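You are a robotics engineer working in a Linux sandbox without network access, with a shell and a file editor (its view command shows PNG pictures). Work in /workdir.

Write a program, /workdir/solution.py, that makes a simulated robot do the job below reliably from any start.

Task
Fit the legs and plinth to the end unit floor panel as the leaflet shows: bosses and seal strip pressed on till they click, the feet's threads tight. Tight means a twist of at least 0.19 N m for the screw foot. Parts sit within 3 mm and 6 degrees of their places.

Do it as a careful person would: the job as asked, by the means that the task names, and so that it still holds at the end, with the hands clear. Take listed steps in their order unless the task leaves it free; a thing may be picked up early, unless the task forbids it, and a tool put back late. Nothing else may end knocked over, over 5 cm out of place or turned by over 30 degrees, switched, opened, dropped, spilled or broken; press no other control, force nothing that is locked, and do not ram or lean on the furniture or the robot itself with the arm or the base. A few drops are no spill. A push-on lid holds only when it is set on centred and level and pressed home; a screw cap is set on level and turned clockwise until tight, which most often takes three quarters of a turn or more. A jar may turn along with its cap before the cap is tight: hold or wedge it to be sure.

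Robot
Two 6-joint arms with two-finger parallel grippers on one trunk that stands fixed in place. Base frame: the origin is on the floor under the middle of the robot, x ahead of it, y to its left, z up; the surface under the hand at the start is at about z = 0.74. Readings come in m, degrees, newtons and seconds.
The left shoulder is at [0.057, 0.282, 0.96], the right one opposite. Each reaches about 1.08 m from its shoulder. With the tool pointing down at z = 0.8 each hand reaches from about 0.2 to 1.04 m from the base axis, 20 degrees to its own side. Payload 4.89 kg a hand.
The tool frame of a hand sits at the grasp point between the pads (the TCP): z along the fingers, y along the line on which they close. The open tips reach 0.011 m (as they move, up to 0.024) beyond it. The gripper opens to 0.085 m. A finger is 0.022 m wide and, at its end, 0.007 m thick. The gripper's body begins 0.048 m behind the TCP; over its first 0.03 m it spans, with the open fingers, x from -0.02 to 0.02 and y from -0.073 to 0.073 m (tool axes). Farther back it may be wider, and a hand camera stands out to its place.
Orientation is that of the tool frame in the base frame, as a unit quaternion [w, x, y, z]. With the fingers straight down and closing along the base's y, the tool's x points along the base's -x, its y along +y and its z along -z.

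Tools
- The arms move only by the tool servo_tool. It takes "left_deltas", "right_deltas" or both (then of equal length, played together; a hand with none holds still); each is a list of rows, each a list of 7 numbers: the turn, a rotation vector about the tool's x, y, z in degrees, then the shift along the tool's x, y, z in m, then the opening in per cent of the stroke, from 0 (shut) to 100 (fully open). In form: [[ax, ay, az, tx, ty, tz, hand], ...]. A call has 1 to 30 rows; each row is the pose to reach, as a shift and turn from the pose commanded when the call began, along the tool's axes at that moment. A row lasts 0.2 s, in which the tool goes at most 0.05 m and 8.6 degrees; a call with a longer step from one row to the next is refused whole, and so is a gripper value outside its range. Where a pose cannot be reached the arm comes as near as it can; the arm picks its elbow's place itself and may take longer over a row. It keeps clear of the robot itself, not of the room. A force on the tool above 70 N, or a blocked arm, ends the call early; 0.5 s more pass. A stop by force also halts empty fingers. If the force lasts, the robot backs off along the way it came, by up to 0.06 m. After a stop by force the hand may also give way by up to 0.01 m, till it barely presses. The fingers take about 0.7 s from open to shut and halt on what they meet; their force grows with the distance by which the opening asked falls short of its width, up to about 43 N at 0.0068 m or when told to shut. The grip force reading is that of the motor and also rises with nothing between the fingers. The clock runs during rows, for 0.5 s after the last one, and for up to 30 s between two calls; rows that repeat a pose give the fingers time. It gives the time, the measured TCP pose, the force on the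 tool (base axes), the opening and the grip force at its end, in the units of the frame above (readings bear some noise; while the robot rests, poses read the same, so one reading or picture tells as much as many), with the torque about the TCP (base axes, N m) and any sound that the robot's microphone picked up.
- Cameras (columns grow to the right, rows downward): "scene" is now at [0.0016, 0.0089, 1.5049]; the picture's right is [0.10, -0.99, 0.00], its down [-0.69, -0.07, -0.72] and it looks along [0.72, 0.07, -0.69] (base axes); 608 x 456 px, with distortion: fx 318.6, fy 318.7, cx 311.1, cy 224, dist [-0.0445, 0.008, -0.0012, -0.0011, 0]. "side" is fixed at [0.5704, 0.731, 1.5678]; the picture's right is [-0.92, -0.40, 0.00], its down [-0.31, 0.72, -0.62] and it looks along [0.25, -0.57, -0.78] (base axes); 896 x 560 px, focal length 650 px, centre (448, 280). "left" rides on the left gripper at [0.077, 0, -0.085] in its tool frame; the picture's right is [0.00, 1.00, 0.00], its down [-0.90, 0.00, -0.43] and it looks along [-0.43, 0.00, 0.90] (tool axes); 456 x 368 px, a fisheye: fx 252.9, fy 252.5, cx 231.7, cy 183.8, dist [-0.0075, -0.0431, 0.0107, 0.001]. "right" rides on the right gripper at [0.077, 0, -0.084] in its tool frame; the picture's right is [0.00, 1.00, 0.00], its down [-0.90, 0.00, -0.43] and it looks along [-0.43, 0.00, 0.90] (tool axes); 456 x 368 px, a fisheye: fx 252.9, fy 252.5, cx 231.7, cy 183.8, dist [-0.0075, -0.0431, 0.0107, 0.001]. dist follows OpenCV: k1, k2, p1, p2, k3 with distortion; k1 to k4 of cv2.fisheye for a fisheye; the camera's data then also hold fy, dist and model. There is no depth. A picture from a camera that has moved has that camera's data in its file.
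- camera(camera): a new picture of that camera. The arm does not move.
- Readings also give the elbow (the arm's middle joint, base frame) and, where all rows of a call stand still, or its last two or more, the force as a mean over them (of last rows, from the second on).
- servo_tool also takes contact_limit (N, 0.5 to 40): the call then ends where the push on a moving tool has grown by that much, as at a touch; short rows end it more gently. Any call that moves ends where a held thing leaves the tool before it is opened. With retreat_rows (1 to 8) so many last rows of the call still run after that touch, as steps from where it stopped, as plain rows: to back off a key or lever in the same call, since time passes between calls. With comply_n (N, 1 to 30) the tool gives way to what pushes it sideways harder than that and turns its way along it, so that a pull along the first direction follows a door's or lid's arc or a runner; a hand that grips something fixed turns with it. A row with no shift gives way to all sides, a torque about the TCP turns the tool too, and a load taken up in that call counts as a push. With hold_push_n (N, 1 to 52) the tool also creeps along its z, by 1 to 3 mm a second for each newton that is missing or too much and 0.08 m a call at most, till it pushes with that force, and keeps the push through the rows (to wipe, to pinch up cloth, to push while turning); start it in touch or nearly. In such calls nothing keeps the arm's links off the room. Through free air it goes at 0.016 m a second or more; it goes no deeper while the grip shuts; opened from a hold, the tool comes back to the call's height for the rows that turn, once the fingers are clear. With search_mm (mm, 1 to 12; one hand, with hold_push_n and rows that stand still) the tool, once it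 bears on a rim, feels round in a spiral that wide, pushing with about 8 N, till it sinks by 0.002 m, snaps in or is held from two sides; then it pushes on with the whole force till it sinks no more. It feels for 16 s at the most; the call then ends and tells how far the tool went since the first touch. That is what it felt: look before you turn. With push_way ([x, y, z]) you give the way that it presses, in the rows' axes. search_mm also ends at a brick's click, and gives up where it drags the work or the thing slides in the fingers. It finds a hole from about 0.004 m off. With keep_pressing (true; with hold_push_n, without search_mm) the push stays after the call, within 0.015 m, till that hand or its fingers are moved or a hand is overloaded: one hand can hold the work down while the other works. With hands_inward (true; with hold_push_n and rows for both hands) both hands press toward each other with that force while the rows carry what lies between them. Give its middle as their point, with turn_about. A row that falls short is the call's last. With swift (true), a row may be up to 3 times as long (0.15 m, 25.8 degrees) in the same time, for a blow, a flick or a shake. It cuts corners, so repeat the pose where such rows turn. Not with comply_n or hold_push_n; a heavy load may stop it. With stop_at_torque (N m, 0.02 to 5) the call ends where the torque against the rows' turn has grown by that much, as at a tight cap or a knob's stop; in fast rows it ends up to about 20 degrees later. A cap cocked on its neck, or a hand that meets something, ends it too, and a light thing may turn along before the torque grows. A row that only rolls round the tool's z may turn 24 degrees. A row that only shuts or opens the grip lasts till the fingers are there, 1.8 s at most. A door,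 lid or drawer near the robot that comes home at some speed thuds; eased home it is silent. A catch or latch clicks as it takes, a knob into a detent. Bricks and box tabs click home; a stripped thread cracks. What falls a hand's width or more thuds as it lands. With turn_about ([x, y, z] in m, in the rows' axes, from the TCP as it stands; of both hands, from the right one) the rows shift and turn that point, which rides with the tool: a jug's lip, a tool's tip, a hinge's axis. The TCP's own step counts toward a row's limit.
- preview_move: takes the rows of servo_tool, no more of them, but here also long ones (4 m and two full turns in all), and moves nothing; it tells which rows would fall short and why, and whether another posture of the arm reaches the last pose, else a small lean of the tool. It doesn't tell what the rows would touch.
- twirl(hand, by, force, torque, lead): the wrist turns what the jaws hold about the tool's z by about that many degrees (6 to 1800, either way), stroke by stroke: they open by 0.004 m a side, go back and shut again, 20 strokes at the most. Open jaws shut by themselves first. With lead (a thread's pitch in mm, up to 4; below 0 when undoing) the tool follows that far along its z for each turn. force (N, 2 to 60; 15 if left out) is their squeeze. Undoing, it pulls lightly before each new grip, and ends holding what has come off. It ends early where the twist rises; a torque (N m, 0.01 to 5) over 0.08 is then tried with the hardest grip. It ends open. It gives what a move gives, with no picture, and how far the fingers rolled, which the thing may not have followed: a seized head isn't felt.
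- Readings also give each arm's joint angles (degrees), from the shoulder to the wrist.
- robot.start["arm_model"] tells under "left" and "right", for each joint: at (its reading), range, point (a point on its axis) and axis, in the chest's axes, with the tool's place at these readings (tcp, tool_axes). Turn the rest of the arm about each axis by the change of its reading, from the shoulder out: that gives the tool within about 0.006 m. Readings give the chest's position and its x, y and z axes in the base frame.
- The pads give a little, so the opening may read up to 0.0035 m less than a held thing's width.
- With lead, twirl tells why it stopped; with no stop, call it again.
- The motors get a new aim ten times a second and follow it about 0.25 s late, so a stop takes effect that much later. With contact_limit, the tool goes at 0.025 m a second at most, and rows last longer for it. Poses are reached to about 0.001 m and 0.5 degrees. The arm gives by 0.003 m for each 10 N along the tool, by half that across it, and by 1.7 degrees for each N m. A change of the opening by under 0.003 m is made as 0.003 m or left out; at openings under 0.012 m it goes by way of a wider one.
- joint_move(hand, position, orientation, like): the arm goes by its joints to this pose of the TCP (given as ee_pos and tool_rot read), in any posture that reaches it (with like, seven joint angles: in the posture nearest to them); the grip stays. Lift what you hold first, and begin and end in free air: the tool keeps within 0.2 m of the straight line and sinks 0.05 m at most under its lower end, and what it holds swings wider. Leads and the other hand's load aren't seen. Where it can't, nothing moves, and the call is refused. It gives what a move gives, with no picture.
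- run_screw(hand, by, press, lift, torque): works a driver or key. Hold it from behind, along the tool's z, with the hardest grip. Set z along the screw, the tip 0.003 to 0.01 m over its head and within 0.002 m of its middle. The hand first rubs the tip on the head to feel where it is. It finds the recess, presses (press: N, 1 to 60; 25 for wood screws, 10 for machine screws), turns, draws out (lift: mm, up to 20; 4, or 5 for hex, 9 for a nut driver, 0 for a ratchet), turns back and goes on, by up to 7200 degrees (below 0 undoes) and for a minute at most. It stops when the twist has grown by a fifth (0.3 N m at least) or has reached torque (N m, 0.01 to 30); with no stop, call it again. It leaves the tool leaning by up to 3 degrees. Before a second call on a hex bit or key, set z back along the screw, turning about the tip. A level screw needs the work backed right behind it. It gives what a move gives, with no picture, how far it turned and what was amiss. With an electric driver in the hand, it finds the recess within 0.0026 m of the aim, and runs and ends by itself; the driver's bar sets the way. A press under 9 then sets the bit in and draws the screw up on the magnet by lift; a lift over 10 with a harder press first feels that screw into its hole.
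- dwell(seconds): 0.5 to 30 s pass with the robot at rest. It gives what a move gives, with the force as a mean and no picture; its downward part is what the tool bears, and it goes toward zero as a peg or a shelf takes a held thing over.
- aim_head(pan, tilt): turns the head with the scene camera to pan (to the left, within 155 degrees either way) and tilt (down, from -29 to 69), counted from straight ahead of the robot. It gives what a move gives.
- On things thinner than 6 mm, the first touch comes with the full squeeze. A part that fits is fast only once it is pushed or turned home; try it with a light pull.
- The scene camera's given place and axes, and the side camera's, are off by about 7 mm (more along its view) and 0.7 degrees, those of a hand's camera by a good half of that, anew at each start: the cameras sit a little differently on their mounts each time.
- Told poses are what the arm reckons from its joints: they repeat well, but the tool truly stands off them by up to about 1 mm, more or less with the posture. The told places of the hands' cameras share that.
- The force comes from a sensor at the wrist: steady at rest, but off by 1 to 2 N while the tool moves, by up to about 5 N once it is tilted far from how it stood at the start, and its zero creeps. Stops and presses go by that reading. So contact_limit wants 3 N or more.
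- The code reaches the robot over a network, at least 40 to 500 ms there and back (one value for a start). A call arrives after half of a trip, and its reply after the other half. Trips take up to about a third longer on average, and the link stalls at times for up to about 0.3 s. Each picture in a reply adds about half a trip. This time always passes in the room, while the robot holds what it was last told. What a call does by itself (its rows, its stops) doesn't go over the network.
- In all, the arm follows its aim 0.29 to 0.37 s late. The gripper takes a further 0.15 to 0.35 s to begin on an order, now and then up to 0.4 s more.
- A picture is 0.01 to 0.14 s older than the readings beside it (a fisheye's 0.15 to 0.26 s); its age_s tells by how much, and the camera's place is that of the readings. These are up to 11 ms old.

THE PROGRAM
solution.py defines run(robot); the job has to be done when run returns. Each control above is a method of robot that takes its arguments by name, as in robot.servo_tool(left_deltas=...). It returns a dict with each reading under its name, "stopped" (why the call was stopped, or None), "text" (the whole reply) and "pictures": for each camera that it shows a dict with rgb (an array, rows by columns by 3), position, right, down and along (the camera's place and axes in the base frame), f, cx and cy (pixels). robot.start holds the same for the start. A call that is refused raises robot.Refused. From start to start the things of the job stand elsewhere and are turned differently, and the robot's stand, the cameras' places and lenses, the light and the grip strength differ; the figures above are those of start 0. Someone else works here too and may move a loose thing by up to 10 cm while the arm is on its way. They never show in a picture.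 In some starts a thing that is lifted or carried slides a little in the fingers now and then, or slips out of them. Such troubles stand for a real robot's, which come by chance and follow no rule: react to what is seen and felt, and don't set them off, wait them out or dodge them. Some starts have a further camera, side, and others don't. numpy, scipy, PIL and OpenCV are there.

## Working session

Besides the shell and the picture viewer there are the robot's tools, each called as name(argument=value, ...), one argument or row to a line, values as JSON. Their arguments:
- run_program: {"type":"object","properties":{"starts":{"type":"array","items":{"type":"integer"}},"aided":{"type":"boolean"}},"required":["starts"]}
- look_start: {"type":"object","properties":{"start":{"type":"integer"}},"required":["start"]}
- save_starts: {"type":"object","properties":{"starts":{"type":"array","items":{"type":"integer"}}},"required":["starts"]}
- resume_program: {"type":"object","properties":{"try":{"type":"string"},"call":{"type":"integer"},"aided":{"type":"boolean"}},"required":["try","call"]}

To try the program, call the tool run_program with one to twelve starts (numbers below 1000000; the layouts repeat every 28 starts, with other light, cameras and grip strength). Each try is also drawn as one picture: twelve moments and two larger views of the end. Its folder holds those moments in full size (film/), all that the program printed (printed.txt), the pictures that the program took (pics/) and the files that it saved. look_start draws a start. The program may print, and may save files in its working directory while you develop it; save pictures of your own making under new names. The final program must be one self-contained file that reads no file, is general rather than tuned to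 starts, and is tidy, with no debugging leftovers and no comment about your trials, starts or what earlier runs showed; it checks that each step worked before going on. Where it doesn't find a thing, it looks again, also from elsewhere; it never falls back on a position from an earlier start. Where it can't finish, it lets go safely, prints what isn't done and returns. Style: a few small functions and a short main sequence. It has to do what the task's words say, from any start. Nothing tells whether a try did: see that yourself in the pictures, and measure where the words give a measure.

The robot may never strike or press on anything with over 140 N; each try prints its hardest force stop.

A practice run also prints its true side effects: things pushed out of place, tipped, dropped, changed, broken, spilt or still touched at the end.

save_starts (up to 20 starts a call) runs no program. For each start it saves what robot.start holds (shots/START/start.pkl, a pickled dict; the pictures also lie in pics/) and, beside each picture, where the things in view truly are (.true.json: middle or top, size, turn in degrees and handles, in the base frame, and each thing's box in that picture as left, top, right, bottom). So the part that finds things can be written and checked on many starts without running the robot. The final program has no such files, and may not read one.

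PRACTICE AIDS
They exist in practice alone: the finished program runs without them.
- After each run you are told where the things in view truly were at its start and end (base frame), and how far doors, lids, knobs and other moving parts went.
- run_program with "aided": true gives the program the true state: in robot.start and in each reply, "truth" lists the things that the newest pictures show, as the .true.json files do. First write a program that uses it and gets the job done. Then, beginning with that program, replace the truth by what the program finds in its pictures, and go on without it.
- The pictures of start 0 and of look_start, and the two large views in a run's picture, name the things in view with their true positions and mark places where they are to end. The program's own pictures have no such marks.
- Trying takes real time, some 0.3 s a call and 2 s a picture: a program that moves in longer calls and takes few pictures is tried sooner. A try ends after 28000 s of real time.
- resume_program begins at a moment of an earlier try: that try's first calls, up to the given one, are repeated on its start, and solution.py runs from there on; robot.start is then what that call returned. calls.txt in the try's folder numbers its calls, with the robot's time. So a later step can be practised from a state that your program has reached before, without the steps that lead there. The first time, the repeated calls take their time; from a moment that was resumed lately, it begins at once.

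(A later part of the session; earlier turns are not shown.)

```bash
cd /workdir; cat src/e_room.py src/f_arm.py src/g_cell.py
```

```text
# ---------------------------------------------------------------- the room

class Room:
    """Solids to keep clear of, and clutter: points that may be taken up by other things.
    Height over the table counts fivefold, as it is known well."""

    def __init__(self, solids, clutter):
        self.solids, self.clutter = solids, clutter
        self.centres = np.array([s.pose[:3, 3] for s in solids])
        self.extents = np.array([np.abs(s.pose[:3, :3]) @ s.half for s in solids])

    def gap(self, points, care=0.08):
        lo, hi = points.min(0) - care, points.max(0) + care
        near = ((self.centres + self.extents > lo) & (self.centres - self.extents < hi)).all(1)
        over_table = 5 * (points[:, 2].min() - TABLE)
        return min(care, over_table, distance(list(itertools.compress(self.solids, near)), points).min())

    def crowding(self, points):
        """A cost for the points that lie in clutter."""
        return np.sqrt(np.isfinite(self.clutter.query(points, distance_upper_bound=VOXEL)[0]).sum())


# ---------------------------------------------------------------- the arms

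UPPER_ARM, FOREARM, INSET, WRIST, TOOL, LINK = 0.425, 0.392, 0.134, 0.1, 0.242, 0.047
LONGEST = UPPER_ARM + FOREARM - 0.006
CRUISE = TABLE + 0.17
BACK_OFF = 0.055
HAND_POINTS = {}


class Trouble(Exception):
    """A step did not work."""


def hand_points(opening):
    key = round(opening / 0.002)
    if key not in HAND_POINTS:
        solids = hand_solids(key * 0.002) + CAMERA_SOLIDS
        points = lattice(solids, 0.011)
        HAND_POINTS[key] = points[distance(solids, points) > -0.002]
    return HAND_POINTS[key]


def eased(count):
    """Shares of the way that start and end gently."""
    t = np.arange(1, count + 1) / count
    return 0.5 * t + 0.5 * t * t * (3 - 2 * t)


class Arm:
    """One arm with its hand and camera. A posture is: the heading of the arm's plane, the reach and height of the
    wrist in that plane, and the wrist's pitch, swing and roll."""

    def __init__(self, robot, name, readings):
        self.robot, self.name, self.readings = robot, name, readings
        self.side = 1 if name == "left" else -1
        self.shoulder = np.array(readings["chest position"]) + robot.start["arm_model"][name]["point"][0]
        self.mount = np.eye(4)
        self.asked, self.clicked = STROKE, False
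        self.release = None  # while the fingers are round something: the opening that frees them

    @property
    def pose(self):
        T = shift(*self.readings[self.name + "_ee_pos"])
        T[:3, :3] = Rotation.from_quat(np.roll(self.readings[self.name + "_tool_rot"], -1)).as_matrix()
        return T

    @property
    def opening(self):
        return min(self.readings[self.name + "_gripper_width"], STROKE)

    @property
    def force(self):
        return np.array(self.readings[self.name + "_contact_force"])

    def twist(self, point):
        """The torque on the tool about the upright axis through a point."""
        return self.readings[self.name + "_torque"][2] + np.cross(self.pose[:3, 3] - point, self.force)[2]

    def posture(self, T):
        z = T[:3, 2]
        w = T[:3, 3] - TOOL * z - self.shoulder
        way = np.arctan2(w[1], w[0]) + self.side * np.arcsin(min(1, INSET / np.hypot(w[0], w[1])))
        ahead, across = np.array([np.cos(way), np.sin(way), 0]), np.array([-np.sin(way), np.cos(way), 0])
        a = unit(np.cross(z, across))
        p = w - WRIST * a
        pitch, roll = np.arctan2(a[2], a @ ahead), np.arctan2(-np.cross(z, a) @ T[:3, 0], -a @ T[:3, 0])
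        return np.array([np.degrees(way), p @ ahead, p[2], *np.degrees([pitch, np.arcsin(z @ across), roll])])

    def pose_at(self, q):
        wrist = shift(*self.shoulder) @ turn(Z, q[0]) @ shift(q[1], -self.side * INSET, q[2]) @ turn(Y, -q[3])
        return wrist @ shift(WRIST) @ turn(X, q[4]) @ DOWN @ turn(Z, q[5]) @ shift(z=TOOL)

    def slack(self, T):
        """How far the pose lies within the arm's reach, in m; below zero it is out of reach."""
        q = self.posture(T)
        return min(LONGEST - np.hypot(q[1], q[2]), q[1] - 0.2, (173 - abs(q[5])) / 500, (65 - abs(q[4])) / 500)

    def link_points(self, T):
        """Points on the axes of the forearm and of the wrist's housings."""
        q = self.posture(T)
        plane = shift(*self.shoulder) @ turn(Z, q[0])
        span = min(np.hypot(q[1], q[2]), LONGEST)
        rise = np.arctan2(q[2], q[1]) + np.arccos((UPPER_ARM ** 2 + span ** 2 - FOREARM ** 2) / (2 * UPPER_ARM * span))
        elbow, end, cap, p = apply(plane, [[UPPER_ARM * np.cos(rise), 0, UPPER_ARM * np.sin(rise)], [q[1], 0, q[2]],
                                           [q[1], self.side * 0.02, q[2]], [q[1], -self.side * INSET, q[2]]])
        w = T[:3, 3] - TOOL * T[:3, 2]
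        links = [(elbow, end, 12), (cap, p, 6), (p - 0.3 * (w - p), w, 5), (w - 0.03 * T[:3, 2], w + 0.05 * T[:3, 2], 3)]
        return np.vstack([np.linspace(*link) for link in links])

    def solids(self, T, opening):
        links = [rod(LINK, z - LINK, z + LINK, x, y) for x, y, z in self.link_points(T)]
        return links + placed(T, hand_solids(opening) + CAMERA_SOLIDS)

    def clearance(self, T, opening, room, load=None):
        """The least gap between the room and the arm, its hand and the points of its load (tool frame)."""
        points = hand_points(opening) if load is None else np.vstack([hand_points(opening), load])
        return min(room.gap(apply(T, points)), room.gap(self.link_points(T)) - LINK)

    def call(self, control, **arguments):
        try:
            reply = getattr(self.robot, control)(**arguments)
        except self.robot.Refused as refusal:
            raise Trouble("the robot refused: %s" % refusal)
        self.readings.update(reply)
        heard = " ".join(line for line in reply["text"].splitlines() if line.startswith("heard"))
        self.clicked |= "snap" in heard or "click" in heard
        return reply

    def play(self, poses, opening=None, **options):
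        """Runs through poses, a row each, with the fingers at an opening (m)."""
        self.asked = self.asked if opening is None else float(np.clip(opening, 0, STROKE))
        while True:
            first = as_vector(inv(self.pose) @ poses[0])
            if np.linalg.norm(first[:3]) > 0.049 or np.linalg.norm(first[3:]) > 8.5:
                poses = self.straight(poses[0], 0.04) + poses[1:]
            rows = []
            for T in poses[:30]:
                v = as_vector(inv(self.pose) @ T)
                if np.linalg.norm(v[3:]) > 170:
                    break
                rows.append([*map(float, v[3:]), *map(float, v[:3]), 100 * self.asked / STROKE])
            reply = self.call("servo_tool", **{self.name + "_deltas": rows}, **options)
            poses = poses[len(rows):]
            if not poses or reply["stopped"]:
                return reply

    def straight(self, goal, step=0.02):
        start = self.pose
        v = as_vector(inv(start) @ goal)
        count = int(1.3 * max(np.linalg.norm(v[:3]) / step, np.linalg.norm(v[3:]) / 6)) + 1
        return [start @ nudge(v * t) for t in eased(count)]

    def line(self, goal, opening=None, step=0.02, **options):
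        return self.play(self.straight(goal, step), opening, **options)

    def fingers(self, opening):
        return self.play([self.pose], opening)

    def press(self, force, poses, **options):
        """Runs through poses while pushing straight down."""
        return self.play(poses, hold_push_n=force, push_way=list(map(float, -self.pose[2, :3])), **options)

    def close_in(self, goal, opening):
        """The last of the way to a grip."""
        self.release = opening
        self.line(goal @ shift(z=-0.8 * BACK_OFF), opening)
        self.line(goal, contact_limit=8)
        if np.linalg.norm(self.pose[:3, 3] - goal[:3, 3]) > 0.005:
            raise Trouble("the %s hand met something on its way in" % self.name)

    def withdraw(self):
        if self.release is not None:
            self.fingers(self.release)
            self.line(self.pose @ shift(z=-BACK_OFF))
            self.release = None

    def sweep(self, postures):
        """Poses along a chain of postures, spaced as rows."""
        chain = np.vstack([np.linspace(a, b, 12, endpoint=False) for a, b in zip(postures, postures[1:])] + [postures[-1]])
        poses = [self.pose_at(q) for q in chain]
        steps = np.array([as_vector(inv(a) @ b) for a, b in zip(poses, poses[1:])])
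        time = np.r_[0, np.cumsum(np.maximum(np.linalg.norm(steps[:, :3], axis=1) / 0.047,
                                             np.linalg.norm(steps[:, 3:], axis=1) / 8.1) + 1e-6)]
        marks = time[-1] * eased(int(1.27 * time[-1]) + 1)
        return [self.pose_at([np.interp(t, time, column) for column in chain.T]) for t in marks]

    def route(self, goal, opening, room, load=None):
        """Rows that lead to the goal clear of the room: directly, or by way of raised postures."""
        ends = [self.posture(self.pose), self.posture(goal)]
        gaps = [self.clearance(T, opening, room, load) for T in (self.pose, goal)]

        def raised(q, height, back):
            height = max(q[2], min(q[2] + height, 0.45))
            return np.r_[q[0], min(q[1] - back, np.sqrt(max(LONGEST, np.hypot(*q[1:3])) ** 2 - height ** 2)), height, q[3:]]

        def clear(T):
            away = [T[:3, 3] - end[:3, 3] for end in (self.pose, goal)]
            wanted = min([0.02] + [0.7 * gap - 0.001 + 0.15 * np.linalg.norm(d) for gap, d in zip(gaps, away)])
            wanted = min(wanted, care * wanted)
            high = T[2, 3] > CRUISE or any(d[2] > np.hypot(d[0], d[1]) - 0.03 for d in away)
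            return high and self.clearance(T, opening, room, load) > wanted

        lifts = sorted(itertools.product((0, 0.05, 0.1, 0.17, 0.25), (0, 0.05, 0.1, 0.17, 0.25), (0, 0.06, 0.15)),
                       key=lambda c: c[0] + c[1] + 4 * c[2])
        for care, (first, last, back) in itertools.product((1, 0.5), lifts):
            poses = self.sweep([ends[0], raised(ends[0], first, back), raised(ends[1], last, back), ends[1]])
            halfway = (a @ nudge(as_vector(inv(a) @ b) / 2) for a, b in zip([self.pose] + poses, poses))
            if all(map(clear, itertools.chain(poses, halfway))):
                return poses
        raise Trouble("no clear way for the %s arm" % self.name)

    def travel(self, goal, room, opening=None, load=None):
        for _ in range(2):
            width = self.opening if opening is None else max(opening, self.opening)
            stopped = self.play(self.route(goal, width, room, load), opening)["stopped"]
            if load is not None or "left the tool" not in (stopped or ""):
                break
        if np.linalg.norm(self.pose[:3, 3] - goal[:3, 3]) > 0.01:
            raise Trouble("the %s arm was stopped: %s" % (self.name, stopped))

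    def look(self):
        self.call("dwell", seconds=0.5)
        picture = self.robot.camera(camera=self.name)["pictures"][self.name]
        return View(picture, self.mount, placed(self.pose, hand_solids(self.opening)))


def aimed(eye, target, way=None):
    """The tool pose that puts the hand's camera at the eye, with the target in the free part of its picture."""
    along = unit(np.asarray(target, float) - eye)
    way = heading(along) if way is None else way
    right = unit(np.cross(turn(Z, way)[:3, 0] + 0.5 * Z, along))
    camera = shift(*eye)
    camera[:3, :3] = np.column_stack([right, np.cross(along, right), along])
    return camera @ turn(X, -8) @ inv(CAMERA)


# ---------------------------------------------------------------- the workplace

SEEN = 0.45
UNKNOWN_FURNITURE = [box(0.52, 1.5, -1, 1, 0.6, 0.895), box(1.1, 1.5, -1, 1, 0.6, 1.02)]
# For the left hand: its camera's place, the spot that it looks at, and its heading; y counts from the panel.
OUTLOOKS = [((0.58, 0.29, 1.1), (0.72, 0.27), 0), ((0.8, 0.27, 1.08), (0.88, 0.2), -30),
            ((0.94, 0.17, 1.06), (0.93, 0.16), -130), ((0.72, 0.2, 1.02), (0.78, 0.03), -75),
            ((0.68, -0.03, 1.02), (0.8, 0.1), 45)]


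def furniture(board):
    """What stands fixed around the board's stand: a higher bench on the left, and the leaflets behind."""
    at = shift(*board[:2, 3], TABLE)
    leaflets = placed(shift(0.053) @ turn(Y, 30), [box(0, 0.05, 0.05, 0.49, 0, 0.31)]) + placed(
        shift(0.04) @ turn(Y, 20), [box(0, 0.1, -0.8, 0.05, 0, 0.2)]) + [box(0.085, 0.4, -0.8, 0.05, 0, 0.28)]
    bench = [box(-0.46, 0.5, 0.52, 1.2, -0.1, 0.14), box(-0.14, 0.5, 0.59, 1.2, 0.14, 0.19), box(0.17, 0.5, 0.52, 1.2, 0.14, 0.35)]
    return placed(at, leaflets + bench)


class Cell:
    """The arms, and what is known of the things on the table."""

    def __init__(self, robot):
        self.readings = dict(robot.start)
        self.arms = [Arm(robot, name, self.readings) for name in ("left", "right")]
        self.parts, self.clutter, self.hold = [], cKDTree(np.zeros((1, 3))), None
        self.furniture = UNKNOWN_FURNITURE

    def all(self, shape):
        return [part for part in self.parts if part.shape is shape]

    @property
    def panel(self):
        return self.all(PANEL)[0]

    @property
    def board(self):
        return self.all(BOARD)[0]

    def others(self, *ignored):
        return solids_of(part for part in self.parts if part not in ignored)

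    def room(self, *ignored):
        return Room(self.furniture + self.others(*ignored), self.clutter)

    def other(self, arm):
        return self.arms[self.arms[0] is arm]

    def travel(self, arm, goal, opening=None):
        """Moves a hand, with what it holds, clear of all else."""
        other, hold = self.other(arm), self.hold if self.hold and self.hold.arm is arm else None
        solids = self.furniture + self.others(hold and hold.part) + other.solids(other.pose, other.opening)
        arm.travel(goal, Room(solids, self.clutter), opening, hold and apply(hold.offset, hold.part.shape.points))

    def rest(self, arm):
        goal = shift(0.45, arm.side * 0.42, 1.05) @ DOWN
        if np.linalg.norm(arm.pose[:3, 3] - goal[:3, 3]) > 0.02:
            self.travel(arm, goal)

    def look_from(self, arm, eye, target, way):
        """A picture from about there, in a list; the list is empty if the hand cannot get there."""
        goal = aimed(np.array(eye), (*target, TABLE + 0.02), way)
        for _ in range(30):
            if arm.slack(goal) < 0.003:
                goal = shift(*0.01 * unit(arm.shoulder - goal[:3, 3])[:2]) @ goal
        self.rest(self.other(arm))
        try:
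            self.travel(arm, goal, STROKE)
        except Trouble:
            return []
        return [arm.look()]

    def move_panel(self, pose):
        change = pose @ inv(self.panel.pose)
        for part in self.parts:
            if part.fitted or part is self.panel:
                part.pose = change @ part.pose


def find_panel(cell, views):
    """Finds the panel, or follows it if it has been moved."""
    if cell.parts:
        pose, score = settle(PANEL, cell.panel.pose, views, cell.others(cell.panel))
        log("panel still there? %.2f" % score, mm(inv(cell.panel.pose) @ pose))
        if score > SEEN:
            return cell.move_panel(pose)
    found = discover(Volume(views, (0.6, -0.35), (1.0, 0.45)), {PANEL: 1}, [], True, 0.25)
    if not found:
        raise Trouble("the floor panel was not found")
    if any(part.fitted for part in cell.parts):
        ways = (found[0].pose, found[0].pose @ turn(Z, 180))
        cell.move_panel(max(ways, key=lambda pose: pose[:3, 0] @ cell.panel.pose[:3, 0]))
    else:
        cell.parts[:1] = found


def find_parts(cell, views):
    """Keeps the loose parts that are still where they were, and searches for the others."""
    for part in cell.parts[1:]:
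        if not part.fitted:
            part.pose, score = settle(part.shape, part.pose, best_views(views, part.pose, part.shape, 4), cell.others(part))
            log("  still there?", part.shape.name, "%.2f" % score)
            if score < SEEN:
                cell.parts.remove(part)
    y = cell.panel.pose[1, 3]
    volume = Volume(views, (0.595, y - 0.5), (1.03, y + 0.44))
    for usual, least in ((True, SEEN), (False, 0.33)):
        for group in ([BOARD], [TUBE, FOOT, BOSS, RING], [STRIP, GRILLE]):
            wanted = {shape: KIT[shape] - len(cell.all(shape)) for shape in group}
            found = discover(volume, wanted, cell.parts, usual, least)
            log("  found", usual, [(p.shape.name, round(p.score, 2), p.pose[:3, 3].round(3).tolist(), round(tilt(p.pose))) for p in found])
            cell.parts += found
    cell.clutter = volume.clutter()


def survey(cell, aside=0.0):
    """Looks the table over with both hands, from places shifted by aside, and finds the parts."""
    views = {arm: cell.look_from(arm, (0.64 + aside, 0.15 * arm.side, 1.14), (0.78, 0.15 * arm.side), 0)
             for arm in cell.arms[::-1]}
    find_panel(cell, sum(views.values(), []))
    y = cell.panel.pose[1, 3]
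    for arm in cell.arms:
        for (ex, ey, ez), (x, across), way in OUTLOOKS:
            eye = ex + aside, y + (ey + aside) * arm.side, ez
            views[arm] += cell.look_from(arm, eye, (x, y + across * arm.side), way * arm.side)
        if not any(part.fitted for part in cell.parts):
            arm.mount, cell.panel.pose, _ = calibrate(views[arm], cell.panel.pose)
            for view in views[arm]:
                view.mount = arm.mount
    views = sum(views.values(), [])
    cell.move_panel(settle(PANEL, cell.panel.pose, views, cell.others(cell.panel))[0])
    find_parts(cell, views)
    if cell.all(BOARD) and cell.furniture is UNKNOWN_FURNITURE:
        cell.furniture = furniture(cell.board.pose)
```

```bash
cd /workdir; cat src/h_plan.py src/i_skills.py
```

```text
# ---------------------------------------------------------------- choosing grips

# pose: the tool in the part's frame; width: of the part there; spare: how much wider the fingers come in
Grip = namedtuple("Grip", "pose width spare cost")
Move = namedtuple("Move", "cost arm part grip start goal")

ORDER = [BOSS, TUBE, RING, BOARD, GRILLE, STRIP, FOOT]
# How far a part is lifted off its place, and how far it goes down into its seat.
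LIFT = {BOSS: 0.03, TUBE: 0.04, FOOT: 0.035, RING: 0.03, BOARD: 0.035, GRILLE: 0.03, STRIP: 0.03}
ENTRY = {BOSS: 0.011, TUBE: 0.028, FOOT: 0.021, RING: 0.101, BOARD: 0.017, GRILLE: 0.05, STRIP: 0.009}
LEANS = (0, -10, 10, -20, 20, -30, 30, -40, 40, -50, 50, 60)


def seats(shape):
    """Where the parts of a kind belong, in the panel's frame; for a foot, where its thread begins to bite."""
    heights = {BOSS: 0, TUBE: 0.005, RING: 0.032, FOOT: 0.114}
    if shape in heights:
        return [shift(x, y, heights[shape]) for x, y in LEGS[:KIT[shape]]]
    return [shift(0.0902, 0, {BOARD: 0, GRILLE: 0.09, STRIP: 0.132}[shape])]


def pinches(width, low, top, leans=LEANS, spare=0.018, at=np.eye(4), cost=0.0):
    """Grips across y that reach down to the height low; what the pads cover below top is centred on the z axis."""
    tip = tip_reach(width)
    for lean in leans:
        tool = DOWN @ turn(Y, lean)
        pad = apply(tool, lattice([box(-0.011, 0.011, 0, 0, tip - 0.037, tip)], 0.002))
        rise = low - pad[:, 2].min()
        pose = at @ shift(-pad[pad[:, 2] + rise < top, 0].mean(), 0, rise) @ tool
        yield Grip(pose, width, spare, cost + (lean / 30) ** 2 + 0.3 * (lean > 0))


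def grips(shape):
    if shape is BOSS:
        return [*pinches(0.0414, 0.008, 0.0315, LEANS[:-1])]
    if shape is TUBE:
        return [*pinches(0.0326, 0.1, 0.13)]
    if shape is FOOT:
        return [*pinches(0.0554, 0.028, 0.0415)]
    if shape is RING:
        # Well leant, so that the tube passes the palm; with the camera on top, which then looks down the tube.
        ends = [grip for way in (90, -90)
                for grip in pinches(0.0655, 0.0015, 0.011, (40, 45, 50), 0.014, shift(0.012) @ turn(Z, way))]
        return ends + [grip for way in (0, 30, -30) for half in (0, 180)
                       for grip in pinches(0.041, 0.0015, 0.0125, (0, -20, 20, 45), 0.014, turn(Z, way + half), 0.5)]
    if shape is GRILLE:
        return [grip for y in (0, 0.025, -0.025)
                for grip in pinches(0.022, 0.02, 0.04, LEANS[:-1], 0.022, shift(y=y) @ turn(Z, 90), abs(y) * 40)]
    if shape is STRIP:
        return [grip for y in (0, 0.03, -0.03, 0.06, -0.06)
                for grip in pinches(0.021, 0.0015, 0.0135, LEANS[:-3], at=shift(y=y) @ turn(Z, 90), cost=abs(y) * 15)]
    # The board is held from inside its notch by opening the fingers, or by its faces under the notch.
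    inside = [Grip(shift(-0.006, 0, 0.14) @ turn(Z, half) @ DOWN @ turn(Y, sign * lean) @ shift(z=0.018), 0.062, -0.008,
                   lean / 30 + half / 100) for half, sign in ((0, -1), (180, 1)) for lean in range(20, 50, 5)]
    return inside + [grip for way in (90, -90) for grip in pinches(0.016, 0.065, 0.09, (0, 10), at=turn(Z, way))]


def alike(shape, pose):
    """The poses that look and fit the same."""
    return [pose @ turn(Z, way) for way in range(0, 360, shape.period or 15)]


def takes(part):
    """(cost, pose): how a part may be taken. The light grille tips over a little to suit the fingers."""
    about = shift(z=0.03)
    tips = (0, 10, -10, 20, -20, 30, -30) if part.shape is GRILLE else (0,)
    return [(abs(tip) / 6, pose @ about @ turn(Y, tip) @ inv(about)) for pose in alike(part.shape, part.pose) for tip in tips]


def stance(arm, grip, poses, top, room, limit):
    """The cheapest (cost, pose) at which the arm can take or leave a part, and raise it to the height top."""
    ranked = []
    for cost, pose in poses:
        tool = pose @ grip.pose
        stops = [tool, shift(z=top - pose[2, 3]) @ tool, tool @ shift(z=-BACK_OFF)]
        slack = min(arm.slack(T) for T in stops)
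        if slack > 0.002:
            q = arm.posture(tool)
            ranked.append((cost + 0.5 * (q[5] / 180) ** 2 + (q[4] / 90) ** 2 + 30 * max(0, 0.02 - slack), pose, stops))
    best, opening = (limit, None), min(grip.width + grip.spare, STROKE)
    for cost, pose, stops in sorted(ranked, key=lambda entry: entry[0]):
        gap = 1.0
        for T in stops:
            if gap > 0.002 and cost + 200 * max(0, 0.012 - gap) < best[0]:
                gap = min(gap, arm.clearance(T, opening, room))
        cost += 200 * max(0, 0.012 - gap)
        if gap > 0.002 and cost < best[0]:
            cost += room.crowding(apply(stops[0], hand_points(opening)))
            best = (cost, pose) if cost < best[0] else best
    return best


def best_move(arms, part, goals, entry, room, limit=20.0):
    """The cheapest way to bring the part to one of the goals (cost, pose) with a single grip, or None."""
    best, top = None, min(pose[2, 3] for _, pose in goals) + entry + 0.012
    for grip, arm in itertools.product(sorted(grips(part.shape), key=lambda g: g.cost), arms):
        first, start = stance(arm, grip, takes(part), part.pose[2, 3] + LIFT[part.shape], room, limit - grip.cost)
        if start is not None:
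            last, goal = stance(arm, grip, goals, top, room, limit - grip.cost - first)
            if goal is not None:
                limit = grip.cost + first + last
                best = Move(limit, arm, part, grip, start, goal)
    return best


def fitting_move(cell, part, seat, start=None, limit=20.0):
    """The best move to the seat, from where the part is or from start, once the earlier steps are done."""
    earlier = ORDER[:ORDER.index(part.shape)]
    done = [Part(shape, cell.panel.pose @ place) for shape in earlier for place in seats(shape)]
    rest = [other for other in cell.parts if other is not part and other.shape not in earlier]
    room = Room(cell.furniture + solids_of(done + rest), cell.clutter)
    there = part if start is None else Part(part.shape, start)
    goals = [(0, pose) for pose in alike(part.shape, cell.panel.pose @ seat)]
    return best_move(cell.arms, there, goals, ENTRY[part.shape], room, limit)


def stopovers(cell, part):
    """Poses in which a part can wait for a better grip: on the panel, or turned where it lies."""
    shape, panel = part.shape, cell.panel.pose
    if shape is BOARD:
        return [panel @ seats(BOARD)[0] @ turn(Z, 180)]
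    ways = {GRILLE: (0, 25, -25), RING: (90, -90, 60, -60, 120, -120)}.get(shape, (0,))
    spots = [panel @ shift(x, 0, -shape.points[:, 2].min()) @ turn(Z, way) for x in (-0.014, -0.065, 0.014, 0.06) for way in ways]
    if shape in (RING, GRILLE):
        here = shift(*part.middle[:2], TABLE)
        spots += [here @ turn(Z, way) @ shift(*-shape.middle[:2]) for way in range(0, shape.period, 30)]
    room = cell.room(part)
    return [spot for spot in spots if distance(room.solids, apply(shift(z=0.005) @ spot, shape.points)).min() > 0.004]


def stopover_move(cell, part, seat, limit):
    """The first of two moves by way of a stopover, with the cost of both; None if that is over the limit."""
    best, room = None, cell.room(part)
    for spot in stopovers(cell, part):
        crowding = room.crowding(apply(spot, part.shape.points)) if spot[2, 3] < TABLE + 0.01 else 0
        second = fitting_move(cell, part, seat, spot, limit - crowding)
        goals = [(crowding, pose) for pose in alike(part.shape, spot)]
        first = second and best_move(cell.arms, part, goals, 0.02, room, limit - second.cost)
        if first:
            limit = first.cost + second.cost
            best = first._replace(cost=limit)
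    return best


# ---------------------------------------------------------------- taking, carrying and letting go

class Hold:
    """A part in a hand: offset is its pose in the tool's frame, home where it was taken from."""

    def __init__(self, move, tool):
        self.arm, self.part, self.grip = move.arm, move.part, move.grip
        self.home = tool @ inv(move.grip.pose)
        self.clear_height = self.home[2, 3] + LIFT[move.part.shape]
        x, _, z = (inv(self.arm.pose) @ tool)[:3, 3]
        self.offset = shift(x, 0, z) @ inv(move.grip.pose)

    @property
    def pose(self):
        return self.arm.pose @ self.offset

    @property
    def firm(self):
        return abs(self.arm.opening - self.grip.width) < 0.005

    def check(self):
        if not self.firm:
            raise Trouble("the %s is not in the fingers" % self.part.shape.name)

    def move(self, pose, **options):
        self.arm.line(pose @ inv(self.offset), **options)
        self.check()

    def push(self, force, rows=8):
        self.arm.press(force, [self.arm.pose] * rows)
        self.check()

    def height(self, goal):
        return self.pose[2, 3] - goal[2, 3]


def grasp(cell, move):
    """Takes hold of a part, with a last look at it on the way."""
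    arm, part, grip = move.arm, move.part, move.grip
    tool = move.start @ grip.pose
    cell.rest(cell.other(arm))
    cell.travel(arm, tool @ shift(z=-BACK_OFF), grip.width + grip.spare)
    view = arm.look()
    pose, score = settle(part.shape, part.pose, [view], cell.others(part))
    log("k%d" % keep("hover", view, parts=dump(cell), index=cell.parts.index(part), pose=pose), "reach", part.shape.name, arm.name, "cost %.1f lean %d score %.2f" % (move.cost, 180 - tilt(tool), score), "moved", mm(shift(*-part.pose[:3, 3]) @ pose @ inv(part.pose) @ shift(*part.pose[:3, 3])), "at", 1000 * pose[:3, 3], true_of(cell, part.shape, pose))
    if score < 0.3:
        raise Trouble("the %s is not where it was" % part.shape.name)
    tool, part.pose = pose @ inv(part.pose) @ tool, pose
    arm.close_in(tool, grip.width + grip.spare)
    arm.fingers(STROKE if grip.spare < 0 else 0)
    hold = cell.hold = Hold(move, tool)
    arm.clicked = False
    log("  width", arm.opening, "off", 1000 * as_vector(inv(tool) @ arm.pose)[:3], arm.force)
    hold.check()
    return hold


def pick(cell, move):
    hold = grasp(cell, move)
    hold.move(shift(z=LIFT[move.part.shape]) @ hold.pose, step=0.01)
    return hold


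def inspect(cell, hold):
    """Takes a picture and finds how the part really sits in the fingers; it may have slid or tipped in them."""
    view, shape, tool = hold.arm.look(), hold.part.shape, hold.arm.pose
    hold.check()
    spread = [0.004, 0.0005, 0.0001, 1, 0.03 if shape is STRIP else 5, 1]
    best, most = fit(shape, hold.pose, [view], spread, tool, (8, 6, 4, 3, 2, 2))
    log("  k%d held %.2f" % (keep("held", view, parts=dump(cell), index=cell.parts.index(hold.part), nominal=hold.pose, pose=best, tool=tool), most), mm(inv(tool) @ best @ inv(hold.pose) @ tool), true_of(cell, shape, best))
    for x, z, tip in itertools.product((0, 0.005, -0.005), (0, 0.004, 0.008, -0.004), (0, 8, -8)):
        start = tool @ shift(x, 0, z) @ turn(Y, tip) @ hold.offset
        pose, score = fit(shape, start, [view], [0.003, 0.0005, 0.003, 1, 4, 1], tool, (5, 3, 2, 2))
        slide = as_vector(inv(tool) @ pose @ inv(hold.offset))
        score -= 0.05 + 10 * np.linalg.norm(slide[:3]) + 0.003 * np.linalg.norm(slide[3:])
        if score > most:
            best, most = pose, score
            log("    SLID? %.2f" % most, mm(inv(tool) @ best @ inv(hold.offset)), true_of(cell, shape, best))
    hold.offset = inv(tool) @ best
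    return view


def carry(cell, hold, pose):
    cell.travel(hold.arm, pose @ inv(hold.offset))
    hold.check()
    return inspect(cell, hold)


def let_go(cell, hold, pose):
    hold.part.pose, cell.hold = pose, None
    hold.arm.withdraw()


def set_down(cell, hold, pose):
    carry(cell, hold, shift(z=LIFT[hold.part.shape]) @ pose)
    hold.move(shift(z=LIFT[hold.part.shape] - 0.004) @ pose)
    hold.move(shift(z=-0.005) @ pose, contact_limit=4)
    log("  set down at", 1000 * hold.height(pose), hold.arm.force)
    let_go(cell, hold, pose)


def park(cell, move):
    set_down(cell, pick(cell, move), move.goal)
```

```bash
cd /workdir; cat src/j_steps.py src/k_feet.py src/l_main.py
```

```text
# ---------------------------------------------------------------- fitting a part

PLINTH = (BOARD, GRILLE, STRIP)
# The pushes (N) that send a part home; bosses and the strip take the next one until they click.
PUSHES = {BOSS: (30, 38), TUBE: (15,), RING: (), BOARD: (), GRILLE: (6,), STRIP: (30,), FOOT: (5,)}


def sight_assembly(cell, views):
    """Corrects the place of the panel, with all that is fitted to it."""
    panel, hold = cell.panel.pose, cell.hold
    legs = [part for part in cell.parts if part.fitted and part.shape not in PLINTH]
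    whole = Shape("assembly", PANEL.solids + placed(inv(panel), solids_of(legs)), None, PANEL.marks, step=0.004)
    others = cell.others(cell.panel, *legs, hold and hold.part)
    pose, score = fit(whole, panel, views, [0.003, 0.003, 0.0005, 0.1, 0.1, 1], others=others)
    log("  k%d assembly %.2f" % (keep("assembly", views[0], parts=dump(cell), pose=pose), score), mm(inv(panel) @ pose), true_of(cell, PANEL, pose))
    if score < 0.25:
        raise Trouble("the floor panel is not where it was")
    cell.move_panel(pose)


def sight_board(cell, views):
    """Corrects the place of the board, which stands loosely on its pegs, and of what is fitted to it."""
    board, hold = cell.board.pose, cell.hold
    riders = [part for part in cell.parts if part.shape in PLINTH and part.fitted]
    whole = Shape("plinth", placed(inv(board), solids_of(riders)), None, BOARD.marks)
    others = cell.others(*riders, hold and hold.part)
    fits = [fit(whole, board @ shift(y=y), views, [0.002, 0.003, 0.0005, 0.2, 0.05, 0.5], reaches=(5, 4, 3, 3, 2, 2), others=others)
            for y in (0, 0.005, -0.005, 0.01, -0.01)]
    pose, score = max(fits, key=lambda entry: entry[1] - 3 * np.linalg.norm((entry[0] - board)[:3, 3]))
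    log("  k%s board %.2f" % ([keep("board", v, parts=dump(cell), pose=pose) for v in views], score), mm(inv(cell.panel.pose) @ pose), true_of(cell, BOARD, pose))
    if score < 0.3:
        raise Trouble("the plinth board is not where it was")
    for part in riders:
        part.pose = pose @ inv(board) @ part.pose


def line_up(cell, hold, seat):
    """Brings the part over its seat and looks at both; returns the pose in which it belongs."""
    shape, views = hold.part.shape, []
    onto_board = shape in (GRILLE, STRIP)
    for aside in (0.026, -0.026) if onto_board else (0,):
        over = cell.panel.pose @ shift(aside, 0, ENTRY[shape] + 0.014) @ seat
        if hold.arm.slack(over @ inv(hold.offset)) > -0.005:
            views.append(carry(cell, hold, over))
            views[-1].blockers += placed(hold.pose, shape.solids)
    if not views:
        raise Trouble("the place of the %s is out of reach" % shape.name)
    sight_assembly(cell, views)
    if not onto_board:
        return cell.panel.pose @ seat
    sight_board(cell, views)
    return cell.board.pose @ inv(seats(BOARD)[0]) @ seat


def aims(hold, goal):
    """The goal, then poses a little aside of it, the likeliest first."""
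    shape = hold.part.shape
    step = 0.002 if shape is BOARD else 0.001
    across = unit(hold.arm.pose[:3, 1] * [1, 1, 0])
    cells = itertools.product([0] if shape is STRIP else range(-3, 4), range(-3, 4))
    return [shift(*step * (a * np.cross(across, Z) + b * across)) @ goal
            for a, b in sorted(cells, key=lambda c: np.hypot(c[0], 1.3 * c[1]))]


def lower(hold, aim):
    """Lowers the part till it touches, and eases it past catches; tells whether it went in."""
    shape = hold.part.shape
    for _ in range(4):
        hold.move(shift(z=-0.006) @ aim, contact_limit=7 if shape is BOARD else 5)
        stuck = hold.height(aim)
        log("    touch", 1000 * (hold.pose - aim)[:3, 3], hold.arm.force)
        if stuck < min(ENTRY[shape] - 0.004, 0.008):
            return True
        if shape in PLINTH and stuck > ENTRY[shape] - 0.005:
            return False
        hold.push(5, 3)
        if hold.height(aim) > stuck - 0.001:
            return False
    return False


def enter(cell, hold, seat):
    """Puts the part into its seat, with a new look and a wider search each time that it won't go; returns its pose."""
    above = shift(z=ENTRY[hold.part.shape] + 0.005)
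    for count in (5, 11, 21):
        goal = line_up(cell, hold, seat)
        hold.move(shift(z=0.004) @ above @ goal)
        hold.clear_height = hold.pose[2, 3] + 0.005
        for aim in aims(hold, goal)[:count]:
            log("   aim", 1000 * (aim - goal)[:2, 3])
            hold.move(above @ aim)
            if lower(hold, aim):
                return goal
            hold.move(shift(z=-hold.height(above @ aim)) @ hold.pose)
    raise Trouble("the %s does not go in" % hold.part.shape.name)


def press_home(hold):
    """Pushes the part into its seat. The strip clicks only where its ends are flush, so it is tried along the board."""
    shape, arm, start = hold.part.shape, hold.arm, hold.pose
    for along in (0, 2, -2, 4, -4, 6, -6, 8, -8, 10, -10) if shape is STRIP else (0,):
        if along and not arm.clicked:
            hold.move(shift(z=0.003) @ hold.pose)
            hold.move(start @ shift(0, along / 1000, 0.003))
            hold.move(start @ shift(0, along / 1000, -0.004), contact_limit=4)
        for force in PUSHES[shape]:
            if not arm.clicked:
                hold.push(force)
                log("   home", along, arm.clicked, 1000 * (hold.pose - start)[:3, 3], arm.force)
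                hold.push(1, 4)
    if shape in (BOSS, STRIP) and not arm.clicked:
        raise Trouble("the %s did not click" % shape.name)


def choose(cell, shape, seat, dear=20.0):
    """The best move of a loose part to the seat. Where there is none, or it is too dear, one is set down anew first."""
    loose = [part for part in cell.all(shape) if not part.fitted]
    best = first = None
    for part in loose:
        best = fitting_move(cell, part, seat, limit=best.cost if best else 20) or best
    if not best or best.cost > dear:
        for part in loose:
            first = stopover_move(cell, part, seat, first.cost if first else best.cost - 1 if best else 20) or first
    if first:
        park(cell, first)
        best = fitting_move(cell, first.part, seat)
    return best


def fit_part(cell, shape, seat):
    move = choose(cell, shape, seat)
    if not move:
        raise Trouble("no %s was found that a hand can bring to its place" % shape.name)
    seat = inv(cell.panel.pose) @ move.goal
    hold = pick(cell, move)
    goal = enter(cell, hold, seat)
    press_home(hold)
    let_go(cell, hold, goal)
    move.part.fitted = True
    log("  after", after(cell, move.part, move.arm))


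def centre_board(cell):
    """Looks at the plinth, and slides it along to its place by the strip if it has strayed."""
    for _ in range(3):
        x, y = cell.board.pose[:2, 3]
        arm = cell.arms[int(y < 0)]
        views = sum((cell.look_from(arm, (x - 0.13, y + side, 1.06), (x - 0.02, y + side), 0) for side in (0.08, -0.08)), [])
        if not views:
            raise Trouble("the plinth cannot be seen")
        sight_assembly(cell, views)
        sight_board(cell, views)
        panel, strip = cell.panel.pose, cell.all(STRIP)[0]
        astray = (inv(panel) @ cell.board.pose)[1, 3]
        if abs(astray) < 0.0015:
            return
        back = shift(*-astray * panel[:3, 1])
        move = best_move(cell.arms, strip, [(0, pose) for pose in alike(STRIP, strip.pose)], 0, cell.room(strip))
        if not move:
            raise Trouble("the plinth cannot be reached")
        hold = grasp(cell, move)
        hold.move(back @ hold.pose)
        let_go(cell, hold, strip.pose)
    raise Trouble("the plinth does not stay in its place")


# ---------------------------------------------------------------- screwing the feet in

PITCH, THREAD = 0.003, 0.009
FIRM, TIGHT = 0.5, 0.3  # N m: the twist that a foot is turned to, and the least that will do if the fingers slip
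DISC, DISC_OPEN, SHAFT, SHAFT_OPEN = 0.0554, 0.067, 0.0326, 0.0415
NOTCH = 8


def sweep(arm, foot, room, enough=40):
    """The longest run of tool poses, clockwise by NOTCH degrees, through which the arm can turn a foot."""
    best = []
    for grip in pinches(DISC, 0.032, 0.0415, (0, -15, -30, -45, -55)):
        poses = [foot @ turn(Z, -way) @ grip.pose for way in range(0, 360, NOTCH)]
        free = [min(arm.slack(S) for S in (T, shift(z=THREAD) @ T @ shift(z=-BACK_OFF))) > 0.002
                and arm.clearance(T, DISC_OPEN, room) > 0.002 for T in poses]
        for ok, run in itertools.groupby(zip(free * 2, poses * 2), lambda pair: pair[0]):
            best = max(best, [T for _, T in run][:len(poses)] if ok else [], key=len)
        if len(best) >= enough:
            break
    return best


def tube_holds(cell, tube):
    """The arms and tool poses that can hold a tube from the side, those with the most room first."""
    room, found = cell.room(tube), []
    for arm, lean, height, way in itertools.product(cell.arms, (-75, -67, -60, -52, -45, 60, 70), (0.075, 0.09), range(0, 360, 4)):
        T = tube.pose @ turn(Z, way) @ shift(z=height) @ DOWN @ turn(Y, lean) @ shift(z=-0.0135)
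        gap = slack = min(arm.slack(T), arm.slack(T @ shift(z=-BACK_OFF)))
        for back in (0, 0.025, BACK_OFF):
            if gap > 0.002:
                gap = min(gap, arm.clearance(T @ shift(z=-back), SHAFT_OPEN, room))
        if gap > 0.002:
            found.append((min(gap, 0.01) + 0.03 * min(slack, 0.06) - 1e-5 * lean, arm, T))
    return [entry[1:] for entry in sorted(found, key=lambda entry: -entry[0])]


def two_hands(cell, tube, foot):
    """The arm that holds the tube, its pose, and the poses through which the other arm turns the foot."""
    for arm, T in tube_holds(cell, tube)[:60]:
        holding = [solid._replace(half=solid.half + 0.006) for solid in arm.solids(T, SHAFT_OPEN)]
        poses = sweep(cell.other(arm), foot.pose, Room(cell.furniture + cell.others(foot) + holding, cell.clutter), 6)
        if len(poses) >= 4:
            log("  holder", arm.name, "lean %d heading %d gap %.1f" % (180 - tilt(T), heading(T[:3, 2]), 1000 * arm.clearance(T, SHAFT_OPEN, cell.room(tube))), "turner lean %d n %d" % (180 - tilt(poses[0]), len(poses)))
            return arm, T, poses[max(0, len(poses) // 2 - 3):][:6]
    raise Trouble("the hands cannot both get at a leg")


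def reach_leg(cell, arm, tool, opening):
    """Brings the fingers round a leg; returns by how much a look on the way corrected the leg's place."""
    before = cell.panel.pose
    cell.travel(arm, tool @ shift(z=-BACK_OFF), opening)
    sight_assembly(cell, [arm.look()])
    change = cell.panel.pose @ inv(before)
    arm.close_in(change @ tool, opening)
    return change


def squeeze(arm, width):
    arm.fingers(0)
    if abs(arm.opening - width) > 0.004:
        raise Trouble("the leg is not in the fingers of the %s hand" % arm.name)


def hurried(arm, poses, way):
    """The poses of a stroke; an upright hand only rolls, and may do that in fewer rows."""
    if tilt(poses[0]) < 178:
        return poses[1:]
    angles = np.linspace(0, way * NOTCH * (len(poses) - 1), len(poses) // 3 + 3)
    return [arm.pose @ turn(Z, angle) for angle in angles[1:]]


def leg_part(cell, shape, seat):
    spot = (cell.panel.pose @ seat)[:2, 3]
    return min((part for part in cell.all(shape) if part.fitted), key=lambda part: np.linalg.norm(part.pose[:2, 3] - spot))


def run_down(cell, seat):
    """Turns a foot down its thread with one hand; a push keeps the tube from turning along until the thread ends."""
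    foot, end = leg_part(cell, FOOT, seat), shift(z=-THREAD) @ seat
    arm, poses = max(((arm, sweep(arm, cell.panel.pose @ end, cell.room(foot))) for arm in cell.arms), key=lambda pair: len(pair[1]))
    log("  run down", arm.name, len(poses), "lean %d" % (180 - tilt(poses[0])) if poses else "")
    if len(poses) < 4:
        raise Trouble("no hand can turn a foot")
    left = (inv(cell.panel.pose @ end) @ foot.pose)[2, 3]
    cell.rest(cell.other(arm))
    change = reach_leg(cell, arm, shift(z=left) @ poses[0], DISC_OPEN)
    notches = int((left / PITCH + 0.25) * 360 / NOTCH)
    while notches > 0:
        stroke = [change @ shift(z=left) @ T for T in poses[:notches + 1]]
        arm.play(stroke[:1])
        squeeze(arm, DISC)
        arm.press(22, hurried(arm, stroke, 1))
        arm.press(1, [arm.pose] * 3)
        log("    left %.1f sank %.1f" % (1000 * left, 1000 * (stroke[0] - arm.pose)[2, 3]), arm.force)
        arm.fingers(DISC_OPEN)
        notches -= len(stroke) - 1
        left = max(0, left - PITCH * (len(stroke) - 1) * NOTCH / 360)
        foot.pose = cell.panel.pose @ shift(z=left) @ end
        if notches > 0:
            arm.play(hurried(arm, stroke[::-1], -1))
    arm.withdraw()


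def wring(holder, turner, axis, degrees):
    """Turns a foot in small steps until both hands feel it firm; returns the twist after each step."""
    squeeze(turner, DISC)
    start, zeros = turner.pose, (turner.twist(axis), holder.twist(axis))
    twists, angle = [0], 0
    while angle < degrees and twists[-1] < FIRM:
        angle = min(degrees, angle + (2 if twists[-1] > 0.12 else 4))
        turner.play([shift(*axis) @ turn(Z, -angle) @ shift(*-axis) @ start] * 2)
        twists.append(min(turner.twist(axis) - zeros[0], zeros[1] - holder.twist(axis)))
        log("      %d %.2f %.2f" % (angle, turner.twist(axis) - zeros[0], zeros[1] - holder.twist(axis)), turner.force)
    turner.fingers(DISC_OPEN)
    return twists[1:]


def tighten(cell, seat):
    """One hand holds the tube while the other turns the foot tight."""
    tube, foot = leg_part(cell, TUBE, seat), leg_part(cell, FOOT, seat)
    holder, hold, poses = two_hands(cell, tube, foot)
    turner = cell.other(holder)
    cell.rest(turner)
    change = reach_leg(cell, holder, hold, SHAFT_OPEN)
    squeeze(holder, SHAFT)
    change = reach_leg(cell, turner, change @ poses[0], DISC_OPEN) @ change
    for stroke in range(15):
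        twists = wring(holder, turner, foot.pose[:3, 3], NOTCH * (len(poses) - 1))
        log("    wrung", true_leg(cell, turner, foot))
        if twists[-1] >= FIRM or stroke > 0 and np.median(twists) >= TIGHT:
            break
        turner.line(change @ poses[0])
    else:
        raise Trouble("a foot does not come tight")
    turner.withdraw()
    cell.rest(turner)
    holder.withdraw()


# ---------------------------------------------------------------- the job

def clear_hands(cell):
    """Puts back what a hand still holds, and draws both hands out."""
    hold = cell.hold
    if hold and hold.firm and not hold.part.fitted:
        try:
            clear = max(hold.pose[2, 3], hold.clear_height)
            hold.move(shift(z=clear - hold.pose[2, 3]) @ hold.pose, step=0.01)
            set_down(cell, hold, hold.home)
        except Trouble as trouble:
            print("While putting back:", trouble)
    cell.hold = None
    for arm in sorted(cell.arms, key=lambda arm: -arm.pose[2, 3]):
        arm.withdraw()


def attempt(cell, step, *arguments):
    """Does a step. If it fails, the hands are cleared, the table is looked over anew, and it is tried again."""
    for aside in (None, 0.02, -0.02, 0, 0.04):
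        try:
            if aside is not None:
                clear_hands(cell)
                survey(cell, aside)
            return step(cell, *arguments)
        except Trouble as trouble:
            print("Trouble:", trouble)
            last = trouble
    raise last


def find_kit(cell):
    for aside in (0, 0.03):
        if len(cell.parts) < sum(KIT.values()):
            survey(cell, aside)
    if not cell.all(BOARD):
        raise Trouble("the plinth board was not found")


def steps():
    """The job in the leaflet's order: what is done, by which function, and with what."""
    yield "find the parts", find_kit
    for shape in ORDER:
        if shape is TUBE:
            yield from (("lay the %s ready" % late.name, choose, late, seats(late)[0], 5) for late in (STRIP, GRILLE))
        for number, seat in enumerate(seats(shape), 1):
            name = shape.name + (" %d" % number if KIT[shape] > 1 else "")
            yield "fit " + name, fit_part, shape, seat
            if shape is FOOT:
                yield "screw in " + name, run_down, seat
                yield "tighten " + name, tighten, seat
    yield "centre the plinth", centre_board


def run(robot):
    cell, todo = Cell(robot), list(steps())
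    try:
        while todo:
            attempt(cell, *todo[0][1:])
            todo.pop(0)
        print("The legs and the plinth are fitted.")
    except Trouble as trouble:
        print("Gave up, as %s. Not done: %s." % (trouble, ", ".join(step[0] for step in todo)))
    try:
        clear_hands(cell)
        for arm in cell.arms:
            cell.rest(arm)
    except Trouble as trouble:
        print("While clearing the hands:", trouble)
```

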